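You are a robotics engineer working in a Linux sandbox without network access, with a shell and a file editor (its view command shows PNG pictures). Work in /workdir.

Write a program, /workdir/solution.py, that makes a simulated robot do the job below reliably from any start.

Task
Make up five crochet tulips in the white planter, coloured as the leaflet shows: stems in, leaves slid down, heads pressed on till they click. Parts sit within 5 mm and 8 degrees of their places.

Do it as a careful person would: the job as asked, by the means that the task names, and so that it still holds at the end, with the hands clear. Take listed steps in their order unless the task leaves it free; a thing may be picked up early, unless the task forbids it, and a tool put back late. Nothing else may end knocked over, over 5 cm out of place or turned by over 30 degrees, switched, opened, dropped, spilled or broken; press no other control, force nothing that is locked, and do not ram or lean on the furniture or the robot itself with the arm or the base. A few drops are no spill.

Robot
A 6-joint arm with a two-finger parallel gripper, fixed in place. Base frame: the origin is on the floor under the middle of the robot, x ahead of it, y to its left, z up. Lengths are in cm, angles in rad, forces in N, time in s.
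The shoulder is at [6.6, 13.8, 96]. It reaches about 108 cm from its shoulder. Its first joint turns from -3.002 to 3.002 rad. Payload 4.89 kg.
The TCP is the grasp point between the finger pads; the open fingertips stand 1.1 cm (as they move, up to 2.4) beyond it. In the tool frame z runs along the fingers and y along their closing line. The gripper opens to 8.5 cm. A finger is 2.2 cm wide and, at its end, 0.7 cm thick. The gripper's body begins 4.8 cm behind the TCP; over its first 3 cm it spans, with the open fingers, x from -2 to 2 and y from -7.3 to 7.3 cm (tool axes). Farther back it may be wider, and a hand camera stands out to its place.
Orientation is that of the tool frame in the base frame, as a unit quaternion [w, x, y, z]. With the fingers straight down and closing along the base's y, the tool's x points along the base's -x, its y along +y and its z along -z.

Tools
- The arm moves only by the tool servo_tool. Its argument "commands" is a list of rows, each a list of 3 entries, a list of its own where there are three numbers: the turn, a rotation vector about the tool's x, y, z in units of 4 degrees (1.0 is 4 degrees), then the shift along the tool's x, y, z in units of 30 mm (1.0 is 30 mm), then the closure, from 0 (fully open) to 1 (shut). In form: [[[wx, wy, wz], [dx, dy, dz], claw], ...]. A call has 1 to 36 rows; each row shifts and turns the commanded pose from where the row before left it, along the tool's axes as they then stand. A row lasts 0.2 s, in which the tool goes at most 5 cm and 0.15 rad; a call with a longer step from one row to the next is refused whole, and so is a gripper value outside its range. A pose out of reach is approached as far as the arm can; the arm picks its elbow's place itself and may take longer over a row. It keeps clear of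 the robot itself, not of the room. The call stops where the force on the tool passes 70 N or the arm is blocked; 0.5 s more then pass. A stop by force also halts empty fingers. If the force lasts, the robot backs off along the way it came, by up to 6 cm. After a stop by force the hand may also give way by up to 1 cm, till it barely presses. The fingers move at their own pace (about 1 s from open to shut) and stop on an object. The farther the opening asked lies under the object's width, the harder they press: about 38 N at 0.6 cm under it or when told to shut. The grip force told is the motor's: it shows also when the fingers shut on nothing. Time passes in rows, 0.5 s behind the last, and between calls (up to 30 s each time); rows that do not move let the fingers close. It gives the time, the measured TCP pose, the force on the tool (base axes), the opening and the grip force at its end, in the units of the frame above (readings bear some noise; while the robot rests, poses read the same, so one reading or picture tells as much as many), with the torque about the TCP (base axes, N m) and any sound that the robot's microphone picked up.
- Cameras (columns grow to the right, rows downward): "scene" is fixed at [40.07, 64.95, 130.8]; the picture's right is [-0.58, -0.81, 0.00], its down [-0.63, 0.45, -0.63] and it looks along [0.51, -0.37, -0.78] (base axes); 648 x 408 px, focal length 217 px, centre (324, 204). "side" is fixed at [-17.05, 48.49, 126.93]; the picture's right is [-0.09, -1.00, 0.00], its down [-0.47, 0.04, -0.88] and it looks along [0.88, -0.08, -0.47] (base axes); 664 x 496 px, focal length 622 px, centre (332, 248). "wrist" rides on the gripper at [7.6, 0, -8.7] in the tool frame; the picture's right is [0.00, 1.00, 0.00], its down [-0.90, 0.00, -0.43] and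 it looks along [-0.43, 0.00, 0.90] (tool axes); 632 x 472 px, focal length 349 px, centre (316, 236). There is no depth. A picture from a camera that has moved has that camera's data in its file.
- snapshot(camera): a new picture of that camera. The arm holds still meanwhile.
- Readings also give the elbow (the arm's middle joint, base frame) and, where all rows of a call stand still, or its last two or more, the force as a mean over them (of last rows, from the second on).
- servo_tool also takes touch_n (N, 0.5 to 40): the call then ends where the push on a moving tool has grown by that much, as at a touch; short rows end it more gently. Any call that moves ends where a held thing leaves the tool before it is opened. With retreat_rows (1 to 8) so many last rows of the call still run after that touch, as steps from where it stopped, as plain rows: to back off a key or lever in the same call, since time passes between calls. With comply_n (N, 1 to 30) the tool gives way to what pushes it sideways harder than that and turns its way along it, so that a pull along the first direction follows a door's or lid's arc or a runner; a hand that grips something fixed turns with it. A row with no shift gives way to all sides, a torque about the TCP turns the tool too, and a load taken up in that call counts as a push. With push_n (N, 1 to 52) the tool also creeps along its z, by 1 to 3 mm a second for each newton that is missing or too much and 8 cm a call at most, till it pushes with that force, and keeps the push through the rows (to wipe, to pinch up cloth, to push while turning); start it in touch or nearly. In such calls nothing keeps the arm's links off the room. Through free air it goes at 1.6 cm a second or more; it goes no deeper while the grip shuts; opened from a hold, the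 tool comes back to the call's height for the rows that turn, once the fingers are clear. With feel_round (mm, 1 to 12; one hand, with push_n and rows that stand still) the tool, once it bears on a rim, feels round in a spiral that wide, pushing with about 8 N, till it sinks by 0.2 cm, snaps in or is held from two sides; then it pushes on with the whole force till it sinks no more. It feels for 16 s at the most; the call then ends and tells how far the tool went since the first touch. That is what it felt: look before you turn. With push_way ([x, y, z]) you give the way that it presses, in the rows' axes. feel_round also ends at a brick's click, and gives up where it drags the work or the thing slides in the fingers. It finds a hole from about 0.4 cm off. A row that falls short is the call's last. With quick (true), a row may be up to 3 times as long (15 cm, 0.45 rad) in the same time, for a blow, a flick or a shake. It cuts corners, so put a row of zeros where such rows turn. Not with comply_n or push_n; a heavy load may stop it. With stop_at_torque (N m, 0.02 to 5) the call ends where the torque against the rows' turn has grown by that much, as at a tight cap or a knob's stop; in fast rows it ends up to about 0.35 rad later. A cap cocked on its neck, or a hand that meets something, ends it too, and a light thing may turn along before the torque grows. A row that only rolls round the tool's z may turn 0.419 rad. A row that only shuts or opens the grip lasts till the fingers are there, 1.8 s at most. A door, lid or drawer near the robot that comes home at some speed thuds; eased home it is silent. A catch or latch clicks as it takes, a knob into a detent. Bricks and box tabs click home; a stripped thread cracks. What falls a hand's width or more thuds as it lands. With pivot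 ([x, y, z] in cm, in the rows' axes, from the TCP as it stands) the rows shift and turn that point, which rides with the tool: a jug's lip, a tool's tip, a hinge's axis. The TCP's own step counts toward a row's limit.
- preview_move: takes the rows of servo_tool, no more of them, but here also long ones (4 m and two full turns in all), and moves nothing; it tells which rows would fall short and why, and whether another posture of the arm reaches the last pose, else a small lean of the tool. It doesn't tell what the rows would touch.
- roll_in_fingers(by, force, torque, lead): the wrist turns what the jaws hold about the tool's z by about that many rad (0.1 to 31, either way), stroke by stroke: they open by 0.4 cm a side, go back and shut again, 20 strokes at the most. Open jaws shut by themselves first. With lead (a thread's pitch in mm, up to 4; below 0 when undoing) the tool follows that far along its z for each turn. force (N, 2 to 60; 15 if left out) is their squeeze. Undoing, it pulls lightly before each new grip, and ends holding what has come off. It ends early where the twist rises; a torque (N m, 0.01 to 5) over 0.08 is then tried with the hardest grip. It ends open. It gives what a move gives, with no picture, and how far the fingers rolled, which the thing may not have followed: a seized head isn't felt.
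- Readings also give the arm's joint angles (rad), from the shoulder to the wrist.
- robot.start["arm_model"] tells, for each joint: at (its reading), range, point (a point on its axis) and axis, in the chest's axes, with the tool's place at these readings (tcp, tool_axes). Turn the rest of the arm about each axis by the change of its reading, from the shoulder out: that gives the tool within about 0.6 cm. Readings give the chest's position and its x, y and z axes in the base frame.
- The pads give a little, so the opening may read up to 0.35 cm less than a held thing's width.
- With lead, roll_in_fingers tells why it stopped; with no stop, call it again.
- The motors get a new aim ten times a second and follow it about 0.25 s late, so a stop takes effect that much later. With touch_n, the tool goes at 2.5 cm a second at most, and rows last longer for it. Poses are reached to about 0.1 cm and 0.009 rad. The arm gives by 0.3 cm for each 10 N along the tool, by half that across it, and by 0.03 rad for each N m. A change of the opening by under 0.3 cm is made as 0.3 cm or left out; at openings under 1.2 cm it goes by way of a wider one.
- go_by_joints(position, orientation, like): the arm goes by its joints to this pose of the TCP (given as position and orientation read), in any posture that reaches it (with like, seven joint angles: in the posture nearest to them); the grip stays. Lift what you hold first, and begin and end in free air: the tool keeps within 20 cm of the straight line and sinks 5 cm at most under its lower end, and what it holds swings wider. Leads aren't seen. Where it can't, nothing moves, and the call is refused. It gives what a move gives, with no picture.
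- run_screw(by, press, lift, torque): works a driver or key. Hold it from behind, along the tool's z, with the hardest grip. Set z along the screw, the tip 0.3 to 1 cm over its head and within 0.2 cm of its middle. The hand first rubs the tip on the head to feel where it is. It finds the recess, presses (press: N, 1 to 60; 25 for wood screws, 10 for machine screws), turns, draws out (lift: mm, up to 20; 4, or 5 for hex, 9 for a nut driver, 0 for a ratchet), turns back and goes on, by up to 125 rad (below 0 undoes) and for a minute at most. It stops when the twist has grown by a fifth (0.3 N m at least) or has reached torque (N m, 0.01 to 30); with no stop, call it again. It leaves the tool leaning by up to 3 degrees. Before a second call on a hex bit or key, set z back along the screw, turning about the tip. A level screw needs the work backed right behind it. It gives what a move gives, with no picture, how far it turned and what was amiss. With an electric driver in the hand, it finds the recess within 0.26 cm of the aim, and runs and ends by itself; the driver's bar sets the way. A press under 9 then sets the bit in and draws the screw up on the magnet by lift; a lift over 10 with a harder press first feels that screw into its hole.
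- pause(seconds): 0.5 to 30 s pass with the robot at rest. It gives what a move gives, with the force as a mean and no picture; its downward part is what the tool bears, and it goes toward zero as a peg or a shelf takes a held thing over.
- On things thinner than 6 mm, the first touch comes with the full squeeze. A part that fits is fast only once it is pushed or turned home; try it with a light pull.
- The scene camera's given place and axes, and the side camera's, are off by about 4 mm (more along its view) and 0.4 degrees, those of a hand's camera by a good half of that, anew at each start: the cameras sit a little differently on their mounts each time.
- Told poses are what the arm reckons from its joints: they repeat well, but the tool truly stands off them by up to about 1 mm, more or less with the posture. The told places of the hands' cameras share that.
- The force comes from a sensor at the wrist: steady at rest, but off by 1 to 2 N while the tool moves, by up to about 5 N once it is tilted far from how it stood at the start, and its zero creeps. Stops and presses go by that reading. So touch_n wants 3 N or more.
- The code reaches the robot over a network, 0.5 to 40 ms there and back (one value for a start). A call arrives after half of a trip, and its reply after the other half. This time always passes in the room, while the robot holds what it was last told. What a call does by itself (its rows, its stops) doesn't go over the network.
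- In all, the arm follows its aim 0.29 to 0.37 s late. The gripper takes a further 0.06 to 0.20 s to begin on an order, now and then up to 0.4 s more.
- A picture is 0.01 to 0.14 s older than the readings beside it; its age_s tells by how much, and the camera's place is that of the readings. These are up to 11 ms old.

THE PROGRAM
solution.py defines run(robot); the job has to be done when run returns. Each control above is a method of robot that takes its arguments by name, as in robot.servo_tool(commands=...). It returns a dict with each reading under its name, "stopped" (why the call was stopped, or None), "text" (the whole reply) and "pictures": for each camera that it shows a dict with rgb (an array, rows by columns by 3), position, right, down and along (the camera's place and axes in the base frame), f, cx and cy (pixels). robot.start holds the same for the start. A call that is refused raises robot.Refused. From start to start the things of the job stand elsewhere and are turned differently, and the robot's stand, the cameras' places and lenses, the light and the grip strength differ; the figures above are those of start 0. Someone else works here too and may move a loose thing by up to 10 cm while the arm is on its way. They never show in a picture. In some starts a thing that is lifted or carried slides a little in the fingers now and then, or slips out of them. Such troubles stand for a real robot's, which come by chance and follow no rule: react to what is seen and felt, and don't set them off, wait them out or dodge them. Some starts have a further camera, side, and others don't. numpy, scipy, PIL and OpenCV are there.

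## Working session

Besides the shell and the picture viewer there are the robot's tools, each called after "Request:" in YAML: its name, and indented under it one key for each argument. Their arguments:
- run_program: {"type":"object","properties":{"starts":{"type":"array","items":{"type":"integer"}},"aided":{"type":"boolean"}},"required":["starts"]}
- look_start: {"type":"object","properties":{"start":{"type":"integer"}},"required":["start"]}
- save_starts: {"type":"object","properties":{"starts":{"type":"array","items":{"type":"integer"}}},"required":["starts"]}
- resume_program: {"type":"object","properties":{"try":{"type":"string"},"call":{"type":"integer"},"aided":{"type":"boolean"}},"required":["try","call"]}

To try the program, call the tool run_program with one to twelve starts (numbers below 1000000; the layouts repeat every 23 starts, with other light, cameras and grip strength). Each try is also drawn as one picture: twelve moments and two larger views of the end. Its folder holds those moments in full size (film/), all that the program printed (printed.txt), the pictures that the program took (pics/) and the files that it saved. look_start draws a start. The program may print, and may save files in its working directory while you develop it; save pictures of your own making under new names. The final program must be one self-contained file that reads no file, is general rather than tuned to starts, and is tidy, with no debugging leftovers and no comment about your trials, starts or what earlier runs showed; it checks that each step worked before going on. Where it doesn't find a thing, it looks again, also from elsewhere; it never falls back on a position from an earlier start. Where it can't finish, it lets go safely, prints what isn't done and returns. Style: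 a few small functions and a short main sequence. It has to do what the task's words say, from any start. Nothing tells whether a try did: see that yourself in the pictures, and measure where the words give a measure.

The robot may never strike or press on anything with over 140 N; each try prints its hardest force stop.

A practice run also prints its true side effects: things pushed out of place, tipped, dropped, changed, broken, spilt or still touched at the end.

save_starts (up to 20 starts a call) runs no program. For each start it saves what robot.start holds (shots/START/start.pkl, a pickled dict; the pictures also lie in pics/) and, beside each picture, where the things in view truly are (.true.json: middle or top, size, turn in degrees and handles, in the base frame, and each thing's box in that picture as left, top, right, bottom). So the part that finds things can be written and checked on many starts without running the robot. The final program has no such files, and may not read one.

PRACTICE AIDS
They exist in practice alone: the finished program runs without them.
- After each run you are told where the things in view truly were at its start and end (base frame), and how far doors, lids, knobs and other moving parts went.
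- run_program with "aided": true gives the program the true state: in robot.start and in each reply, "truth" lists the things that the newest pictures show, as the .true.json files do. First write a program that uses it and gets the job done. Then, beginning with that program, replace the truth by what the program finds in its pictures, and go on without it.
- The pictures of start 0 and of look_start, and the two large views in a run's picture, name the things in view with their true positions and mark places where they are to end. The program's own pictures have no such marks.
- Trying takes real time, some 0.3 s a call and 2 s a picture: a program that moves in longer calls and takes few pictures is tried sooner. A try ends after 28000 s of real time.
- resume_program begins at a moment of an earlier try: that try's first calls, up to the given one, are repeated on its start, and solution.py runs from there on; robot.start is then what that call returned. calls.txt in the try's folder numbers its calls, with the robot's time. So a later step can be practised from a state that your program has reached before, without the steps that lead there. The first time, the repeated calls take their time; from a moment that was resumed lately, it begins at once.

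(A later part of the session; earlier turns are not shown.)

```bash
cd /workdir && wc -l src/*.py && cat src/a_geo.py
```

```text
  242 src/a_geo.py
  174 src/c_view.py
  179 src/d_parts.py
  261 src/e_find.py
  205 src/f_plan.py
  145 src/g_hand.py
  254 src/h_skills.py
  198 src/i_job.py
   88 src/j_main.py
    4 src/survey_only.py
   13 src/z_dev.py
 1763 total
"""Makes up five crochet tulips in the white planter: stems in, leaves down, heads clicked on.

The hand camera finds the parts by fitting their outlines; a small planner picks a grip that
suits both the place where a part lies and the place where it goes. Lengths are in cm.
"""
import collections
import contextlib
import copy
import functools
import itertools

import cv2
import numpy as np
from scipy import ndimage
from scipy.optimize import least_squares
from scipy.spatial.transform import Rotation

X, Y, Z = np.eye(3)
DEG = np.pi / 180


class Trouble(Exception):
    """A step did not go as planned; the state has to be looked at again."""


# ---------------------------------------------------------------- frames (4 x 4 matrices)

def unit(v):
    v = np.asarray(v, float)
    return v / np.maximum(np.linalg.norm(v, axis=-1, keepdims=True), 1e-9)


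def shift(v):
    v = np.asarray(v, float)
    T = np.broadcast_to(np.eye(4), v.shape[:-1] + (4, 4)).copy()
    T[..., :3, 3] = v
    return T


def turn(rotvec):
    rotvec = np.asarray(rotvec, float)
    T = shift(np.zeros_like(rotvec))
    T[..., :3, :3] = Rotation.from_rotvec(rotvec.reshape(-1, 3)).as_matrix().reshape(T[..., :3, :3].shape)
    return T


def frame(origin, z, y):
    """The frame at origin with this z axis, its y axis as near to y as can be."""
    z = unit(z)
    x = unit(np.cross(y, z))
    T = shift(origin + 0 * x)
    T[..., :3, 0], T[..., :3, 1], T[..., :3, 2] = x, np.cross(z, x), z
    return T


def inverse(T):
    return np.linalg.inv(T)


def place(T):
    return T[..., :3, 3]


def axis(T, k=2):
    return T[..., :3, k]


def carry(T, points):
    """Points of the frame T, in the frame in which T is given."""
    return points @ np.swapaxes(T[..., :3, :3], -1, -2) + T[..., None, :3, 3]


def rotvec(T):
    return Rotation.from_matrix(T[..., :3, :3]).as_rotvec()


def heading(angle):
    angle = np.asarray(angle, float)
    return np.stack([np.cos(angle), np.sin(angle), 0 * angle], -1)


def circle(radius, count):
    return radius * heading(2 * np.pi * np.arange(count) / count)


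def between(a, b):
    """The angle between two directions."""
    return np.arccos(np.clip(np.sum(unit(a) * unit(b), -1), -1, 1))


def apart(A, B):
    return np.linalg.norm(place(A) - place(B), axis=-1)


def blend(A, B, fractions):
    """Poses on the straight way from A to B."""
    s = np.asarray(fractions, float)[:, None]
    return shift(s * (place(B) - place(A))) @ A @ turn(s * rotvec(inverse(A) @ B))


def grid(*ranges):
    return np.stack(np.meshgrid(*ranges, indexing="ij"), -1)


# ---------------------------------------------------------------- the arm and the hand

UPPER_ARM, FOREARM, SIDE_STEP, WRIST_LINK, TOOL_LENGTH = 42.5, 39.2, 13.4, 10.0, 24.2
JOINT_LOW = np.array([-2.9, -1.5, 0.22, -1.05, 0.45, -2.99])
JOINT_HIGH = np.array([2.9, 1.85, 2.72, 4.65, 2.69, 2.99])
MAST = np.array([-13.7, -15.6])
FULL_GAP, SHUT = 8.5, 0.025
CAMERA = frame(np.array([7.58, 0.0, -8.72]), [-0.4303, 0, 0.9027], [-0.9027, 0, -0.4303])


class Arm:
    """Kinematics of the arm in its elbow-up posture."""

    def __init__(self, start):
        self.shoulder = np.add(start["chest position"], start["arm_model"]["point"][0])
        self.barred = []

    def links(self, q):
        """Elbow, end of the forearm, the two wrist centres and the tool's pose."""
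        out = heading(q[..., 0])
        side = np.cross(Z, out)
        lift, bend, pitch, yaw, roll = (q[..., k, None] for k in range(1, 6))
        tip = lift + bend - pitch
        link = out * np.cos(tip) - Z * np.sin(tip)
        z = (-Z * np.cos(tip) - out * np.sin(tip)) * np.sin(yaw) + side * np.cos(yaw)
        x = -link * np.cos(roll) - np.cross(z, link) * np.sin(roll)
        elbow = self.shoulder + UPPER_ARM * (out * np.sin(lift) + Z * np.cos(lift))
        fore = elbow + FOREARM * (out * np.sin(lift + bend) + Z * np.cos(lift + bend))
        inner = fore + SIDE_STEP * side
        outer = inner + WRIST_LINK * link
        return elbow, fore, inner, outer, frame(outer + TOOL_LENGTH * z, z, np.cross(z, x))

    def pose(self, q):
        return self.links(q)[-1]

    def joints(self, T):
        """Joint angles for tool poses; not a number where they are out of reach."""
        x, z = axis(T, 0), axis(T)
        w = place(T) - TOOL_LENGTH * z - self.shoulder
        with np.errstate(invalid="ignore"):
            pan = np.arctan2(w[..., 1], w[..., 0]) - np.arcsin(SIDE_STEP / np.hypot(w[..., 0], w[..., 1]))
            out = heading(pan)
            side = np.cross(Z, out)
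            link = unit(np.cross(z, side))
            w = w - WRIST_LINK * link
            far, up = np.sum(w * out, -1), w[..., 2]
            bend = np.arccos((far ** 2 + up ** 2 - UPPER_ARM ** 2 - FOREARM ** 2) / (2 * UPPER_ARM * FOREARM))
        lift = np.arctan2(far, up) - np.arctan2(FOREARM * np.sin(bend), UPPER_ARM + FOREARM * np.cos(bend))
        pitch = lift + bend - np.arctan2(-link[..., 2], np.sum(link * out, -1))
        roll = np.arctan2(-np.sum(x * np.cross(z, link), -1), -np.sum(x * link, -1))
        return np.stack([pan, lift, bend, pitch, between(z, side), roll], -1)

    def slack(self, q):
        """How far the arm is from its joints' ends, its mast, itself and postures that failed (below 0: beyond)."""
        elbow, fore, _, _, T = self.links(q)
        forearm = elbow[..., None, :] + np.linspace(0, 1.05, 8)[:, None] * (fore - elbow)[..., None, :]
        around = forearm - self.shoulder
        mast = np.linalg.norm(around[..., :2] - MAST, axis=-1) - 9.7 - 0.35 * np.maximum(around[..., 2] - 42, 0)
        palm = carry(T, np.array([[0, 0, 0], [5, 0, -10]]))
        hand = np.linalg.norm(palm[..., None, :] - forearm[..., None, :, :], axis=-1) - 13
        limits = [q - JOINT_LOW, JOINT_HIGH - q, mast / 30, hand.min(-1) / 30]
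        limits += [np.linalg.norm((q - bad)[..., :5], axis=-1, keepdims=True) - 0.25 for bad in self.barred]
        return np.nan_to_num(np.concatenate(limits, -1).min(-1), nan=-1.0)

    def balls(self, q):
        """Centres and radii of balls that fill the forearm and the wrist, with room to spare."""
        elbow, fore, inner, outer, T = self.links(q)
        s = np.linspace(0, 1, 4)[:, None]
        ends = ((fore + 0.45 * (elbow - fore), fore), (fore + 0.2 * (fore - inner), inner),
                (inner + 0.3 * (inner - outer), outer), (outer - 3 * axis(T), outer + 7 * axis(T)))
        centres = np.concatenate([a[..., None, :] + s * (b - a)[..., None, :] for a, b in ends], -2)
        return centres, np.repeat([7.0, 7.0, 6.8, 5.6], 4)


def knuckle(gap):
    """Where the finger's inner link meets the finger: y and z in the tool's frame."""
    y = gap / 2 + 0.75
    return np.array([0, y, -7.75 + np.sqrt(5.73 ** 2 - (y - 1.3) ** 2)])


def solid(T, half, radius=0.0):
    """A box with rounded edges; with no width it is a rod, with no size a ball."""
    return T, np.asarray(half, float), radius


def bar(a, b, width, radius):
    a, b = np.asarray(a, float), np.asarray(b, float)
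    T = frame((a + b) / 2, b - a, np.cross(b - a, X + 1e-3 * Y))
    return solid(T, [width, 0, np.linalg.norm(b - a) / 2], radius)


def hand_solids(gap):
    """The gripper and its camera in the tool's frame; the first ten solids are the fingers."""
    k = knuckle(gap)
    swing = np.arcsin((k[1] - 1.3) / 5.73)
    outer = k + [0, 2.0, -0.6]
    driver = np.array([0, 3.06, -8.35]) + 3.2 * np.array([0, np.sin(swing + 1.03), np.cos(swing + 1.03)])
    finger = [solid(shift([0, gap / 2 + 0.35, k[2] + 2.57]), [0.8, 0.05, 1.58], 0.3),
              solid(shift([0, gap / 2 + 0.98, k[2] + 2.1]), [0.5, 0.02, 1.45], 0.3),
              bar(k, outer, 0.75, 0.6), bar(k, [0, 1.3, -7.75], 1.35, 0.6), bar(outer, driver, 0.85, 0.65)]
    body = [solid(shift([0, 0, -6.0]), [0.5, 1.0, 0], 1.1), solid(shift([0, 0, -8.6]), [0, 2.3, 0], 2.2),
            solid(shift([0, 0, -12.2]), [1.7, 1.7, 0], 2.0), solid(shift([0, 0, -15.5]), [0, 0, 1.0], 3.9),
            solid(shift([-4.45, 0, -10.35]), [0.3, 0.5, 0.9], 1.1),
            solid(CAMERA @ shift([0, 0, -1.2]), [0.5, 0.5, 0.3], 1.15), bar([7, 0, -10.9], [3.7, 0, -12.3], 0, 1.0)]
    return finger + [(turn(np.pi * Z) @ T, h, r) for T, h, r in finger] + body


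def balls_of(solids):
    """Centres and radii of balls that fill these solids."""
    centres, radii = [], []
    for T, half, radius in solids:
        counts = [1 if h < 0.1 else int(np.ceil(2 * h / (1.7 * radius))) + 1 for h in half]
        points = grid(*(np.linspace(-h, h, n) * (n > 1) for h, n in zip(half, counts))).reshape(-1, 3)
        centres.append(carry(T, points))
        radii.append(np.full(len(points), radius + max(h * (n == 1) for h, n in zip(half, counts))))
    return np.concatenate(centres), np.concatenate(radii)


def corners(T, half, radius):
    return carry(T, grid([-1, 1], [-1, 1], [-1, 1]).reshape(-1, 3) * (half + radius))


def distance(points, body):
    """Signed distance of points from a solid."""
    T, half, radius = body
    d = np.abs((points - place(T)) @ T[:3, :3]) - half
    return np.linalg.norm(np.maximum(d, 0), axis=-1) + np.minimum(d.max(-1), 0) - radius


def blocks_sight(eye, points, body):
    """Whether a solid's box lies between the eye and each point."""
    T, half, radius = body
    start, way = (eye - place(T)) @ T[:3, :3], (points - eye) @ T[:3, :3]
    way = np.where(np.abs(way) < 1e-9, 1e-9, way)
    a, b = (-half - radius - start) / way, (half + radius - start) / way
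    enter, leave = np.minimum(a, b).max(-1), np.maximum(a, b).min(-1)
    return (enter < leave) & (enter < 1) & (enter > 0)
```

```bash
cd /workdir && cat src/f_plan.py src/g_hand.py
```

```text
# ---------------------------------------------------------------- grips and ways

STANDOFF = 9.0
Grip = collections.namedtuple("Grip", "pose gap width cost settled", defaults=[None])


class Grips:
    """Ways to hold a part: the tool's pose on it, the opening to come with, the width held, a cost,
    and the tool's pose on it once the fingers have shut, if they turn it."""

    def __init__(self, rows):
        self.rows = list(rows)
        self.pose = np.array([row.pose for row in self.rows])
        self.gap = np.array([row.gap for row in self.rows])
        self.cost = np.array([row.cost for row in self.rows])

    def __getitem__(self, chosen):
        return Grips(self.rows[k] for k in chosen)

    @property
    def settled(self):
        return Grips(row if row.settled is None else row._replace(pose=row.settled) for row in self.rows)


@functools.cache
def hand_balls(gap):
    return balls_of(hand_solids(gap))


def from_above(height, lean, short):
    """A grip across a round part; the hand leans off its axis and stops short of it."""
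    return shift(height * Z) @ turn((np.pi + lean * DEG) * Y) @ shift(-short * Z)


def on_blade(along, lean, side, short, bend=0):
    """A grip on the faces of a leaf's blade; bend tilts the hand out of the blade's plane."""
    way = [0, np.sin(lean * DEG), -np.cos(lean * DEG)]
    return BLADE @ frame(along * Z, way, side * X) @ turn(side * bend * DEG * X) @ shift(-short * Z)


def by_the_tips(height, lean):
    """A grip so shallow that it takes a stem which lies on the table."""
    short = 2.12 + (0.11 + 0.8 * abs(np.cos(lean * DEG))) / abs(np.sin(lean * DEG))
    return Grip(from_above(height, lean, short), 1.8, 0.79, 1.0 + 0.1 * max(8 - height, 0))


def stem_grips():
    for sign, height in itertools.product((-1, 1), (11.3, 12.4)):
        for lean in range(15 * (sign < 0), 91, 15):
            yield Grip(from_above(height, sign * lean, 0.7), 1.8, 0.79, 0.004 * lean + 0.1 * (height - 11.3))
    for sign, height, lean in itertools.product((-1, 1), (8.5, 10.0, 11.3, 12.4), (60, 72, 80, 90)):
        yield by_the_tips(height, sign * lean)


def leaf_grips():
    for sign, side in itertools.product((-1, 1), (-1, 1)):
        for lean, along in itertools.product((0, 20, 30, 40, 55, 70, 85)[sign < 0:], (4.5, 5.5)):
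            yield Grip(on_blade(along, sign * lean, side, 0.9), 1.5, 0.15, 0.004 * lean)
        for lean, short in ((45, 2.0), (55, 1.9), (70, 1.7), (90, 1.5), (110, 1.7)):
            yield Grip(on_blade(4.3, sign * lean, side, short), 1.5, 0.15, 0.4 + 0.004 * lean)
        for lean in (0, 20, 40)[sign < 0:]:
            yield Grip(on_blade(5.3, sign * lean, side, 1.1, 18), 2.2, 0.15, 1.0, on_blade(5.3, sign * lean, side, 1.1))


def head_grips():
    for lean, short in itertools.product(range(-120, 121, 15), (1.0, 1.5)):
        cost = 0.004 * abs(abs(lean) - 65) + 0.4 * (lean >= 0) + 0.1 * (short - 1.0)
        yield Grip(from_above(2.55, lean, short), 4.4, 3.56, cost)


def rough_grips(name):
    """Grips that serve only to move a part: low on a stem, on a sleeve, over a calyx, or aslant."""
    if name == "stem":
        for sign, height, lean in itertools.product((-1, 1), range(1, 14), (55, 70, 90, 110, 125)):
            yield by_the_tips(height, sign * lean)
    if name == "leaf":
        for height, lean, short in itertools.product((1.2, 1.7), (70, 85, 100, 115), (1.85, 2.1)):
            for flip in (np.eye(4), HALF_TURN):
                yield Grip(from_above(height, lean, short) @ flip, 2.4, 1.74, short - 1.0)
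        for sign, side, lean, bend in itertools.product((-1, 1), (-1, 1), (30, 50, 70, 90, 110), (-26, 26)):
            settled = on_blade(4.8, sign * lean, side, 1.4)
            yield Grip(on_blade(4.8, sign * lean, side, 1.4, bend), 2.6, 0.15, 1.2, settled)
    if name == "head":
        for lean, short in itertools.product(range(132, 229, 12), (1.0, 1.5)):
            yield Grip(from_above(2.3, lean, short), 4.4, 3.56, 0.6)
        for slant, lean, aside in itertools.product(range(0, 360, 30), (0, -22, 22), (0, -0.6, 0.6)):
            T = shift(2.45 * Z) @ turn(slant * DEG * X) @ from_above(0, 90 + lean, 1.5) @ shift(aside * X)
            span = carry(inverse(T), np.concatenate([cloud for _, cloud in HEADS[RED].pieces]))[:, 1]
            width = round(np.ptp(span), 1)
            yield Grip(T @ shift((span.max() + span.min()) / 2 * Y), width + 0.7, width, 0.9 + 0.5 * abs(aside))


@functools.cache
def grips_for(name, rough=False):
    """The grips with which the open hand itself keeps clear of the part."""
    shape, rows = {"stem": (STEM, stem_grips), "leaf": (LEAF, leaf_grips), "head": (HEADS[RED], head_grips)}[name]

    def clear(grip):
        centres, radii = hand_balls(grip.gap)
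        points = carry(grip.pose @ shift(-np.outer(np.linspace(0, STANDOFF, 10), Z)), centres)
        return min((distance(points, body) - radii).min() for body in shape.solids) > 0.1

    return Grips(filter(clear, itertools.chain(rows(), rough_grips(name) if rough else ())))


def spins_of(shape):
    """The turns about its own axis that leave a part looking the same."""
    return turn(np.outer(np.arange(0, 360, 180 if shape is LEAF else 12) * DEG, Z))


class Planner:
    """Rates grips and finds ways among the things on the bench."""

    def __init__(self, arm):
        self.arm, self.level = arm, -np.inf

    def clearance(self, poses, balls, solids, enough=2.0):
        """The least distance of the arm, the hand and its load from the solids; -1 if out of reach."""
        q = self.arm.joints(poses)
        reached, result = self.arm.slack(q) > 0, np.full(len(poses), -1.0)
        if not reached.any():
            return result
        links, thickness = self.arm.balls(q[reached])
        centres = np.concatenate([carry(poses[reached], balls[0]), links], 1)
        radii = np.tile(np.append(balls[1], thickness), len(centres))
        points = centres.reshape(-1, 3)
        least, columns = np.minimum(points[:, 2] - self.level - radii, enough), points.T.copy()
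        for body in solids:
            T, half, radius = body
            span = np.abs(T[:3, :3]) @ half + radius + enough
            near = np.flatnonzero(np.abs(columns[0] - T[0, 3]) < span[0] + radii)
            for k in (1, 2):
                near = near[np.abs(columns[k, near] - T[k, 3]) < span[k] + radii[near]]
            if len(near):
                least[near] = np.minimum(least[near], distance(points[near], body) - radii[near])
        result[reached] = least.reshape(len(centres), -1).min(1)
        return result

    def costs(self, poses, gaps, solids, rise):
        """What each pose of the tool costs. The hand has to be free to come along its fingers, and to go up by rise."""
        room, slack = np.full(len(poses), 1.2), np.full(len(poses), 0.4)
        steps = [(0, 0), (0, rise), (STANDOFF, 0), (2, 0), (4, 0), (6.5, 0)]
        steps += [(0, up) for up in np.arange(1.5, rise - 0.5, 2)]
        for (back, up), gap in itertools.product(steps, np.unique(gaps)):
            alive = np.flatnonzero((room > 0.08) & (gaps == gap))
            moved = shift(up * Z) @ poses[alive] @ shift(-back * Z)
            room[alive] = np.minimum(room[alive], self.clearance(moved, hand_balls(gap), solids, 1.2))
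            slack[alive] = np.minimum(slack[alive], self.arm.slack(self.arm.joints(moved)))
        with np.errstate(divide="ignore"):
            cost = 0.2 / room + 0.04 / slack + 0.3 * (1 + axis(poses)[:, 2]) + 0.3 * axis(poses, 1)[:, 2] ** 2
        return np.where((room > 0.08) & (slack > 0.02), cost, np.inf)

    def rate(self, grips, thing, solids, rise):
        """For each grip on a thing, the cost of its best spin and that pose of the tool."""
        poses = thing.pose @ spins_of(thing.shape) @ grips.pose[:, None]
        gaps = np.repeat(grips.gap, poses.shape[1])
        costs = self.costs(poses.reshape(-1, 4, 4), gaps, solids, rise).reshape(poses.shape[:2])
        return costs.min(1), poses[np.arange(len(poses)), costs.argmin(1)]

    def sweep(self, A, B, fractions):
        """Poses from A to B: the grasp point goes straight while the joints turn evenly."""
        s = np.asarray(fractions)[:, None]
        start, end = self.arm.joints(A), self.arm.joints(B)
        poses = self.arm.pose(start + s * (end - start))
        poses[:, :3, 3] = place(A) + s * (place(B) - place(A))
        return poses

    def extent(self, A, B):
        """About how far the parts of the hand move on such a sweep."""
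        poses = self.sweep(A, B, np.linspace(0, 1, 7))
        return apart(A, B) + 15 * np.linalg.norm(rotvec(inverse(poses[:-1]) @ poses[1:]), axis=1).sum()

    def way(self, A, B, balls, solids, margin):
        """The corners of a clear way from A to B, or None. Near its ends it may be as tight as they are."""
        ends = np.array([A, B])
        tight = self.clearance(ends, balls, solids, margin)

        def clear(start, end):
            poses = self.sweep(start, end, np.linspace(0, 1, int(self.extent(start, end) / 1.2) + 3))[1:]
            away = np.linalg.norm(carry(poses, 10 * np.eye(3))[:, None] - carry(ends, 10 * np.eye(3)), axis=-1).max(-1)
            needed = np.minimum(margin, (tight - 0.25 + 0.08 * away).min(1))
            room = self.clearance(poses, balls, solids, margin)
            return np.all((room >= needed) & (room > -1))

        def exits(T):
            """Ways out from T: straight ones, and one that goes on to a high pose with the fingers down."""
            home, q = unit((self.arm.shoulder - place(T)) * [1, 1, 0]), self.arm.joints(T)
            poses = [shift(up * Z + pull * home) @ T for up in (4, 8, 13, 19, 26) for pull in (0, 5, 11)]
            poses = [pose for pose in poses if self.arm.slack(self.arm.joints(pose)) > 0.03]
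            ways = [[T]] + [[T, pose] for pose in poses if clear(T, pose)]
            hub = self.arm.pose(np.array([max(q[0], -1.55), 0.45, 1.2, 1.65, np.pi / 2, np.clip(q[5], -2.5, 2.5)]))
            return ways, next(([*way, hub] for way in ways[::-1] if clear(way[-1], hub)), None)

        if tight[1] == -1 or np.isnan(self.arm.joints(A)).any():
            return None
        if clear(A, B):
            return [B]
        (outs, far_out), (ins, far_in) = exits(A), exits(B)
        pairs = sorted(itertools.product(outs, ins), key=lambda pair: apart(A, pair[0][-1]) + apart(pair[1][-1], B))
        for out, back in pairs[1:120] + [(far_out, far_in)] * bool(far_out and far_in):
            if clear(out[-1], back[-1]):
                return out[1:] + back[::-1]
        return None


# ---------------------------------------------------------------- moving and looking

class Hand:
    """The robot's arm, gripper and hand camera."""

    def __init__(self, robot):
        self.robot, self.reading = robot, robot.start
        self.planner, self.lens = Planner(Arm(robot.start)), Lens()
        self.gap, self.load, self.grip, self.heard = FULL_GAP, None, None, ""
        self.commanded = self.pose

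    @property
    def pose(self):
        orientation = Rotation.from_quat(np.roll(self.reading["orientation"], -1))
        return shift(self.reading["position"]) @ turn(orientation.as_rotvec())

    @property
    def balls(self):
        """The hand and its load as balls; a load is a Thing in the tool's frame."""
        parts = [hand_balls(round(max(self.gap, self.reading["finger_gap"]), 1))]
        parts += [balls_of(self.load.solids)] if self.load else []
        return [np.concatenate(column) for column in zip(*parts)]

    def servo(self, poses, **options):
        """Goes through these poses, one a row. Tells whether it got there without touching anything."""
        for k in range(0, len(poses), 36):
            batch = poses[k:k + 36]
            steps = inverse(np.concatenate([[self.commanded], batch[:-1]])) @ batch
            rows = [[(w / (4 * DEG)).tolist(), (d / 3).tolist(), float(1 - self.gap / FULL_GAP)]
                    for w, d in zip(rotvec(steps), place(steps))]
            try:
                self.reading = self.robot.servo_tool(commands=rows, **options)
            except self.robot.Refused as refusal:
                raise Trouble(f"a move was refused ({refusal})") from refusal
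            self.heard += str(self.reading.get("heard") or "")
            stopped, short = self.reading["stopped"], "out of reach" in self.reading["text"]
            if short or stopped and "as much as was asked" not in stopped: note("STOPPED", self.reading["text"].replace("\n", " | "))  # dev
            drift = 1 if stopped or short else 0.25 * (apart(batch[-1], self.pose) < 0.2)
            self.commanded = blend(batch[-1], self.pose, [drift])[0]
            if self.load and self.reading["finger_gap"] < max(SHUT, self.grip.width / 2 - 0.1):
                self.load = None
                raise Trouble("the part has slipped out of the fingers")
            if "blocked" in (stopped or "") or short and apart(batch[-1], self.pose) > 0.3:
                self.planner.arm.barred += list(np.nan_to_num(self.planner.arm.joints(batch[-1:]), nan=9))
                raise Trouble("the arm was held up")
            if stopped:
                return False
        return True

    def slide(self, T, step=1.5, **options):
        """Goes straight to a nearby pose."""
        start = self.pose
        count = int(max(apart(start, T) / step, np.linalg.norm(rotvec(inverse(start) @ T)) / 0.06)) + 1
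        return self.servo(blend(start, T, np.arange(1, count + 1) / count), **options)

    def slide_load(self, P, step=1.5, **options):
        """Takes the load straight to a nearby pose."""
        start = self.pose @ self.load.pose
        count = int(max(apart(start, P) / step, np.linalg.norm(rotvec(inverse(start) @ P)) / 0.05)) + 1
        return self.servo(blend(start, P, np.arange(1, count + 1) / count) @ inverse(self.load.pose), **options)

    def set_gap(self, gap):
        self.gap = gap
        self.servo(np.array([self.pose]))

    def route(self, T, solids):
        """The corners of a way to a pose, with as wide a margin as can be had, or None."""
        ways = (self.planner.way(self.pose, T, self.balls, solids, margin) for margin in (3.0, 1.5, 0.6))
        return next(filter(None, ways), None)

    def travel(self, T, solids):
        """Goes to a pose by a way that keeps clear of the solids."""
        corners_ahead = self.route(T, solids)
        if not corners_ahead:
            raise Trouble("there is no clear way")
        for corner in corners_ahead:
            start = self.pose
            length = apart(start, corner)
            count = int(max(length / 2.6, (self.planner.extent(start, corner) - length) / 1.2)) + 2
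            eased = (1 - np.cos(np.pi * np.arange(1, count + 1) / count)) / 2
            if not self.servo(self.planner.sweep(start, corner, eased)):
                raise Trouble("the hand met something on its way")

    def look(self):
        picture = self.robot.snapshot(camera="wrist")["pictures"]["wrist"]
        keep(picture, self)  # dev
        return View(picture, self.lens, self.reading["finger_gap"])

    def look_at(self, target, eye, solids, roll=None):
        """A picture of a point from about that eye, with the wrist's roll near the one asked."""
        arm = self.planner.arm
        now = arm.joints(self.pose)
        for pull in range(0, 33, 4):
            nearer = eye - pull * unit(eye * [1, 1, 0]) + 0.2 * pull * Z * bool(self.load)
            poses = frame(nearer, target - nearer, circle(1, 24)) @ inverse(CAMERA)
            q = arm.joints(poses)
            cost = np.abs(q - now).sum(-1) if roll is None else np.abs(q[:, 5] - roll)
            cost[(arm.slack(q) < 0.08) | (self.planner.clearance(poses, self.balls, solids, 3.0) < 3.0)] = np.inf
            if np.isfinite(cost.min()) and self.route(poses[cost.argmin()], solids):
                self.travel(poses[cost.argmin()], solids)
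                return self.look()
        return None


def find_planter(hand, start):
    """The planter's pose: the fixed camera tells where the green parts are, the hand camera looks there."""
    spots = []
    for name in ("scene", "side"):
        if name in start["pictures"]:
            view = View(start["pictures"][name], Lens())
            green = view.on_level(np.argwhere(view.labels == GREEN)[:, ::-1] * 1.0, hand.planner.arm.shoulder[2] - 17)
            green = green[np.abs(np.hypot(green[:, 0], green[:, 1]) - 75) < 40]
            spots += [green.mean(0)] if len(green) > 20 else []
    spots += [80 * heading(angle) + (hand.planner.arm.shoulder[2] - 17) * Z for angle in (0, -0.5, -1.0, 0.5, 1.0)]
    for spot in spots:
        out = unit(spot * [1, 1, 0])
        for ahead, aside in ((4, 0), (4, 11), (12, 0), (4, -11), (-6, 0)):
            target = spot + ahead * out + aside * np.cross(Z, out)
            view = hand.look_at(target, target + 38 * Z - 22 * out, [])
            pose = view and planter_from_rings(view)
            if pose is not None:
                return pose
    raise Trouble("the planter is not to be found")


SURVEY = (((0, -14, 30), (0, 0, 5), 0), ((-10, -2, 32), (0, 0, 5), -1.5), ((-20, -28, 36), (-16, -8, 0), 0),
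          ((-42, -24, 36), (-32, -6, 0), 0), ((-40, -2, 38), (-30, -6, 0), 1.0), ((-18, 0, 38), (-16, -4, 0), 2.6),
          ((4, 2, 36), (2, 0, 0), 2.6), ((24, -2, 38), (18, -8, 0), 1.6), ((26, -24, 36), (20, -8, 0), 0.6),
          ((8, -28, 36), (10, -6, 0), -0.2))


def survey(hand, bench, aside=0.0):
    """Pictures of the whole table from all round; the eyes and targets are in the planter's frame."""
    if not hand.load:
        hand.gap = FULL_GAP
    views = []
    for k, (eye, target, roll) in enumerate(SURVEY):
        offset = aside * heading(2.4 * k)
        target, eye = carry(bench.planter.pose, np.array([target + offset, eye + offset / 2]))
        views.append(hand.look_at(target, eye, bench.solids(), roll - 0.1 * aside))
    if sum(map(bool, views)) < 5:
        raise Trouble("the table cannot be looked over from here")
    return list(filter(None, views))
```

```bash
cd /workdir && cat src/j_main.py && cat t12.py && cat sim.py
```

```text
# ---------------------------------------------------------------- the main sequence

PATIENCE = 8
FAULTS = (Trouble, ValueError, IndexError, cv2.error)


def set_up(hand, start):
    """Finds the planter, learns the hand camera from it, and finds all the rest."""
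    bench = Bench(Thing(PLANTER, find_planter(hand, start)))
    hand.planner.level = bench.level
    views = survey(hand, bench)
    bench.planter.pose = calibrate(views, bench.planter.pose)
    hand.planner.level = bench.level
    balance_colours(views, bench.planter.pose)
    bench.study(views)
    dump(bench, views)  # dev
    return bench


def take_stock(hand, bench):
    """Looks the table over, and again from other sides while something is missing."""
    views = []
    for aside in (0, 5, -5):
        fresh = survey(hand, bench, aside)
        views += fresh
        for chosen in (fresh, views)[:1 + bool(aside)]:
            bench.study(chosen, hand.load)
            dump(bench, chosen)  # dev
            if not bench.missing(hand.load):
                return


def back_off(hand, bench):
    """Takes the hand out of a tight place or an awkward posture, the freest way."""
    start, solids, planner = hand.pose, bench.solids(), hand.planner
    if planner.clearance(start[None], hand.balls, solids)[0] < 1.5:
        inward = unit((planner.arm.shoulder - place(start)) * [1, 1, 0])
        ways = (6 * Z,) if hand.load else (-6 * axis(start), 6 * Z)
        ends = [shift(way + pull * inward) @ start for way in ways for pull in (0, 2, 5, -4)]
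        lines = [blend(start, end, np.linspace(0.2, 1, 5)) for end in ends]
        rooms = [planner.clearance(line, hand.balls, solids, 0.6) @ [1, 1, 1, 1, 3] for line in lines]
        hand.slide(ends[np.argmax(rooms)], 0.8, touch_n=10)


def work(job):
    """Does the job. After any trouble, and at the end, it looks the whole table over."""
    sure = not job.bench.missing()
    while job.setbacks < PATIENCE:
        try:
            if not sure:
                back_off(job.hand, job.bench)
                take_stock(job.hand, job.bench)
                if not job.open_seats():
                    return
            job.advance()
        except FAULTS as trouble:
            print("Looking again:", trouble)
        sure, job.setbacks = False, job.setbacks + 1


def give_up(job):
    """Puts down what the hand still holds, and takes the hand up and away."""
    hand, bench = job.hand, job.bench
    for _ in range(3):
        with contextlib.suppress(*FAULTS):
            back_off(hand, bench)
            if hand.load:
                take_stock(hand, bench)
                job.carry_on([])
    with contextlib.suppress(*FAULTS):
        hand.look_at(bench.planter.middle, carry(bench.planter.pose, np.array([SURVEY[0][0]]))[0], bench.solids())


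def run(robot):
    hand = Hand(robot)
    try:
        job = Job(hand, set_up(hand, robot.start))
    except FAULTS as trouble:
        print("Nothing is done:", trouble)
        return
    work(job)
    undone = [seat for seat in job.seats if not seat.done]
    if undone:
        give_up(job)
        print("Not done:", ", ".join(f"the {seat.shape.name} of tulip {seat.hole + 1}" for seat in undone))
    note("END", hand.reading["clock"])  # dev
from dev import *
import os
class R: pass
for s in sorted(map(int,os.listdir('shots'))):
    st=pickle.load(open(f'shots/{s}/start.pkl','rb')); r=R(); r.start=st; h=Hand(r); a=h.planner.arm
    q=a.joints(h.pose); tq=np.array(st['joint angles'])
    if s>25 or s in (16,21): print(s,np.round(st['position'],1),np.round(st['chest position'],1),tq[[0,1,3,4,5,6]],'mine',q,'slack %.2f'%a.slack(q),np.round(st['chest axes'][0],2))
from dev import *
import dev
SH={'block':BLOCK,'rack':RACK,'planter':PLANTER,'stem':STEM,'leaf':LEAF}
def getbench(s):
    T,fixed,g=pickle.load(open(f'v/bench{s}.pkl','rb'))
    th=[Thing(SH.get(n) or HEADS[c],P) for n,c,P in T]; b=Bench(th[0]); b.things=th; b.fixed=fixed; b.ground=Ground.__new__(Ground); b.ground.__dict__=g
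    return b
class FR:
    Refused=KeyError
    def __init__(s,st): s.start=st
    def servo_tool(s,commands,**k):
        T=s.h.pose
        for w,d,c in commands:
            assert np.linalg.norm(w)*4*DEG<0.15 and np.linalg.norm(d)*3<5,(w,d)
            T=T@shift(np.array(d)*3)@turn(np.array(w)*4*DEG)
        r=dict(s.h.reading); r.update(position=place(T),orientation=np.roll(Rotation.from_matrix(T[:3,:3]).as_quat(),1),stopped=None,finger_gap=max(s.h.gap,s.h.grip.width if s.h.load else 0),clock=r['clock']+.2*len(commands)+.5)
        return r
def fgrasp(hand,bench,part,grip,T):
    hand.gap=grip.gap; hand.travel(T@shift(-STANDOFF*Z),bench.solids()); hand.slide(T); hand.gap=0
    bench.things.remove(part); hand.load=Thing(part.shape,inverse(grip.pose if grip.settled is None else grip.settled)); hand.grip=grip
def frelease(hand,bench,T,th):
    hand.slide(T); hand.load=None; hand.gap=hand.grip.gap; hand.slide(T@shift(-STANDOFF*Z)); bench.things.append(th)
def finsert(hand,bench,seat,T):
    P=T@hand.load.pose; S=shift(seat.mouth.middle-place(P))@P
    for V in vantage_points(hand,bench,seat.mouth,S): hand.travel(V,bench.solids())
    hand.travel(shift(1.2*Z)@S@inverse(hand.load.pose),bench.solids()); OUT[-1]+=f"^{place(P)[2]-place(seat.goal.pose)[2]:.0f}"*bool(place(P)[2]-place(seat.goal.pose)[2]>1)
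    frelease(hand,bench,T,seat.goal); seat.clicked=True
def fdown(hand,bench,T):
    hand.travel(shift(2*Z)@T,bench.solids()); frelease(hand,bench,T,Thing(hand.load.shape,T@hand.load.pose))
def fnote(*a):
    if a[0]=='PLACE':
        G=grips_for(a[1]).pose[a[4]]; B=inverse(BLADE)@G
        ang=np.degrees(np.arctan2(B[1,2],-B[2,2])) if a[1]=='leaf' else np.degrees(np.arctan2(G[2,0],-G[2,2]))
        OUT.append(f"{a[1][0]}{a[2]}"+(f"({ang:.0f}|{a[5][0]:.1f},{a[5][1]:.1f})" if a[5][0]+a[5][1]>1.5 else ""))
    elif a[0]=='SHIFT': OUT.append(f"SHIFT-{a[1]}({a[5]}{'R'*a[7]}{a[8] or ''})")
dev.grasp,dev.insert,dev.set_down,dev.note=fgrasp,finsert,fdown,fnote
_tr=Hand.travel
def tr(self,T,solids): self.goal=T; _tr(self,T,solids)
Hand.travel=tr
if __name__=='__main__':
  for s in map(int,sys.argv[1:]):
    OUT=[]; t=time.time(); st=pickle.load(open(f'shots/{s}/start.pkl','rb')); r=FR(st); h=r.h=Hand(r); b=getbench(s); h.planner.level=b.level; j=Job(h,b)
    try:
        for n in range(40):
            if all(x.done for x in j.seats): break
            j.step()
    except Trouble as e:
        OUT.append('!!! '+str(e)); import traceback; OUT.append(str([f.name for f in traceback.extract_tb(e.__traceback__)][1:]))
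        pickle.dump(([(t.shape.name,t.shape.colour,t.pose) for t in b.things],h.pose,h.gap,h.load and h.load.pose,getattr(h,'goal',None)),open(f'v/fail{s}.pkl','wb'))
        for p in j.loose(j.open_seats()[0].shape) if 'no grip' in str(e) else ():
            G=grips_for(p.shape.name); L=inverse(b.planter.pose)@p.pose
            OUT.append(f"\n    at {place(L)} up {axis(L)} x {axis(L,0)} reach {np.linalg.norm((p.middle-h.planner.arm.shoulder)[:2]):.0f} free {np.isfinite(h.planner.rate(G,p,[],2.5)[0]).sum()} fixed {np.isfinite(h.planner.rate(G,p,b.fixed,2.5)[0]).sum()} all {np.isfinite(h.planner.rate(G,p,b.solids([p]),2.5)[0]).sum()} of {len(G.rows)}")
        if 'way' in str(e): OUT.append(f"\n    from {place(inverse(b.planter.pose)@h.pose)} {h.planner.arm.joints(h.pose)} to {place(inverse(b.planter.pose)@h.goal)} {h.planner.arm.joints(h.goal)} tight {h.planner.clearance(np.array([h.pose,h.goal]),h.balls,b.solids())}")
    print(s,f'[{time.time()-t:.0f}s]',' '.join(OUT),flush=True)
```

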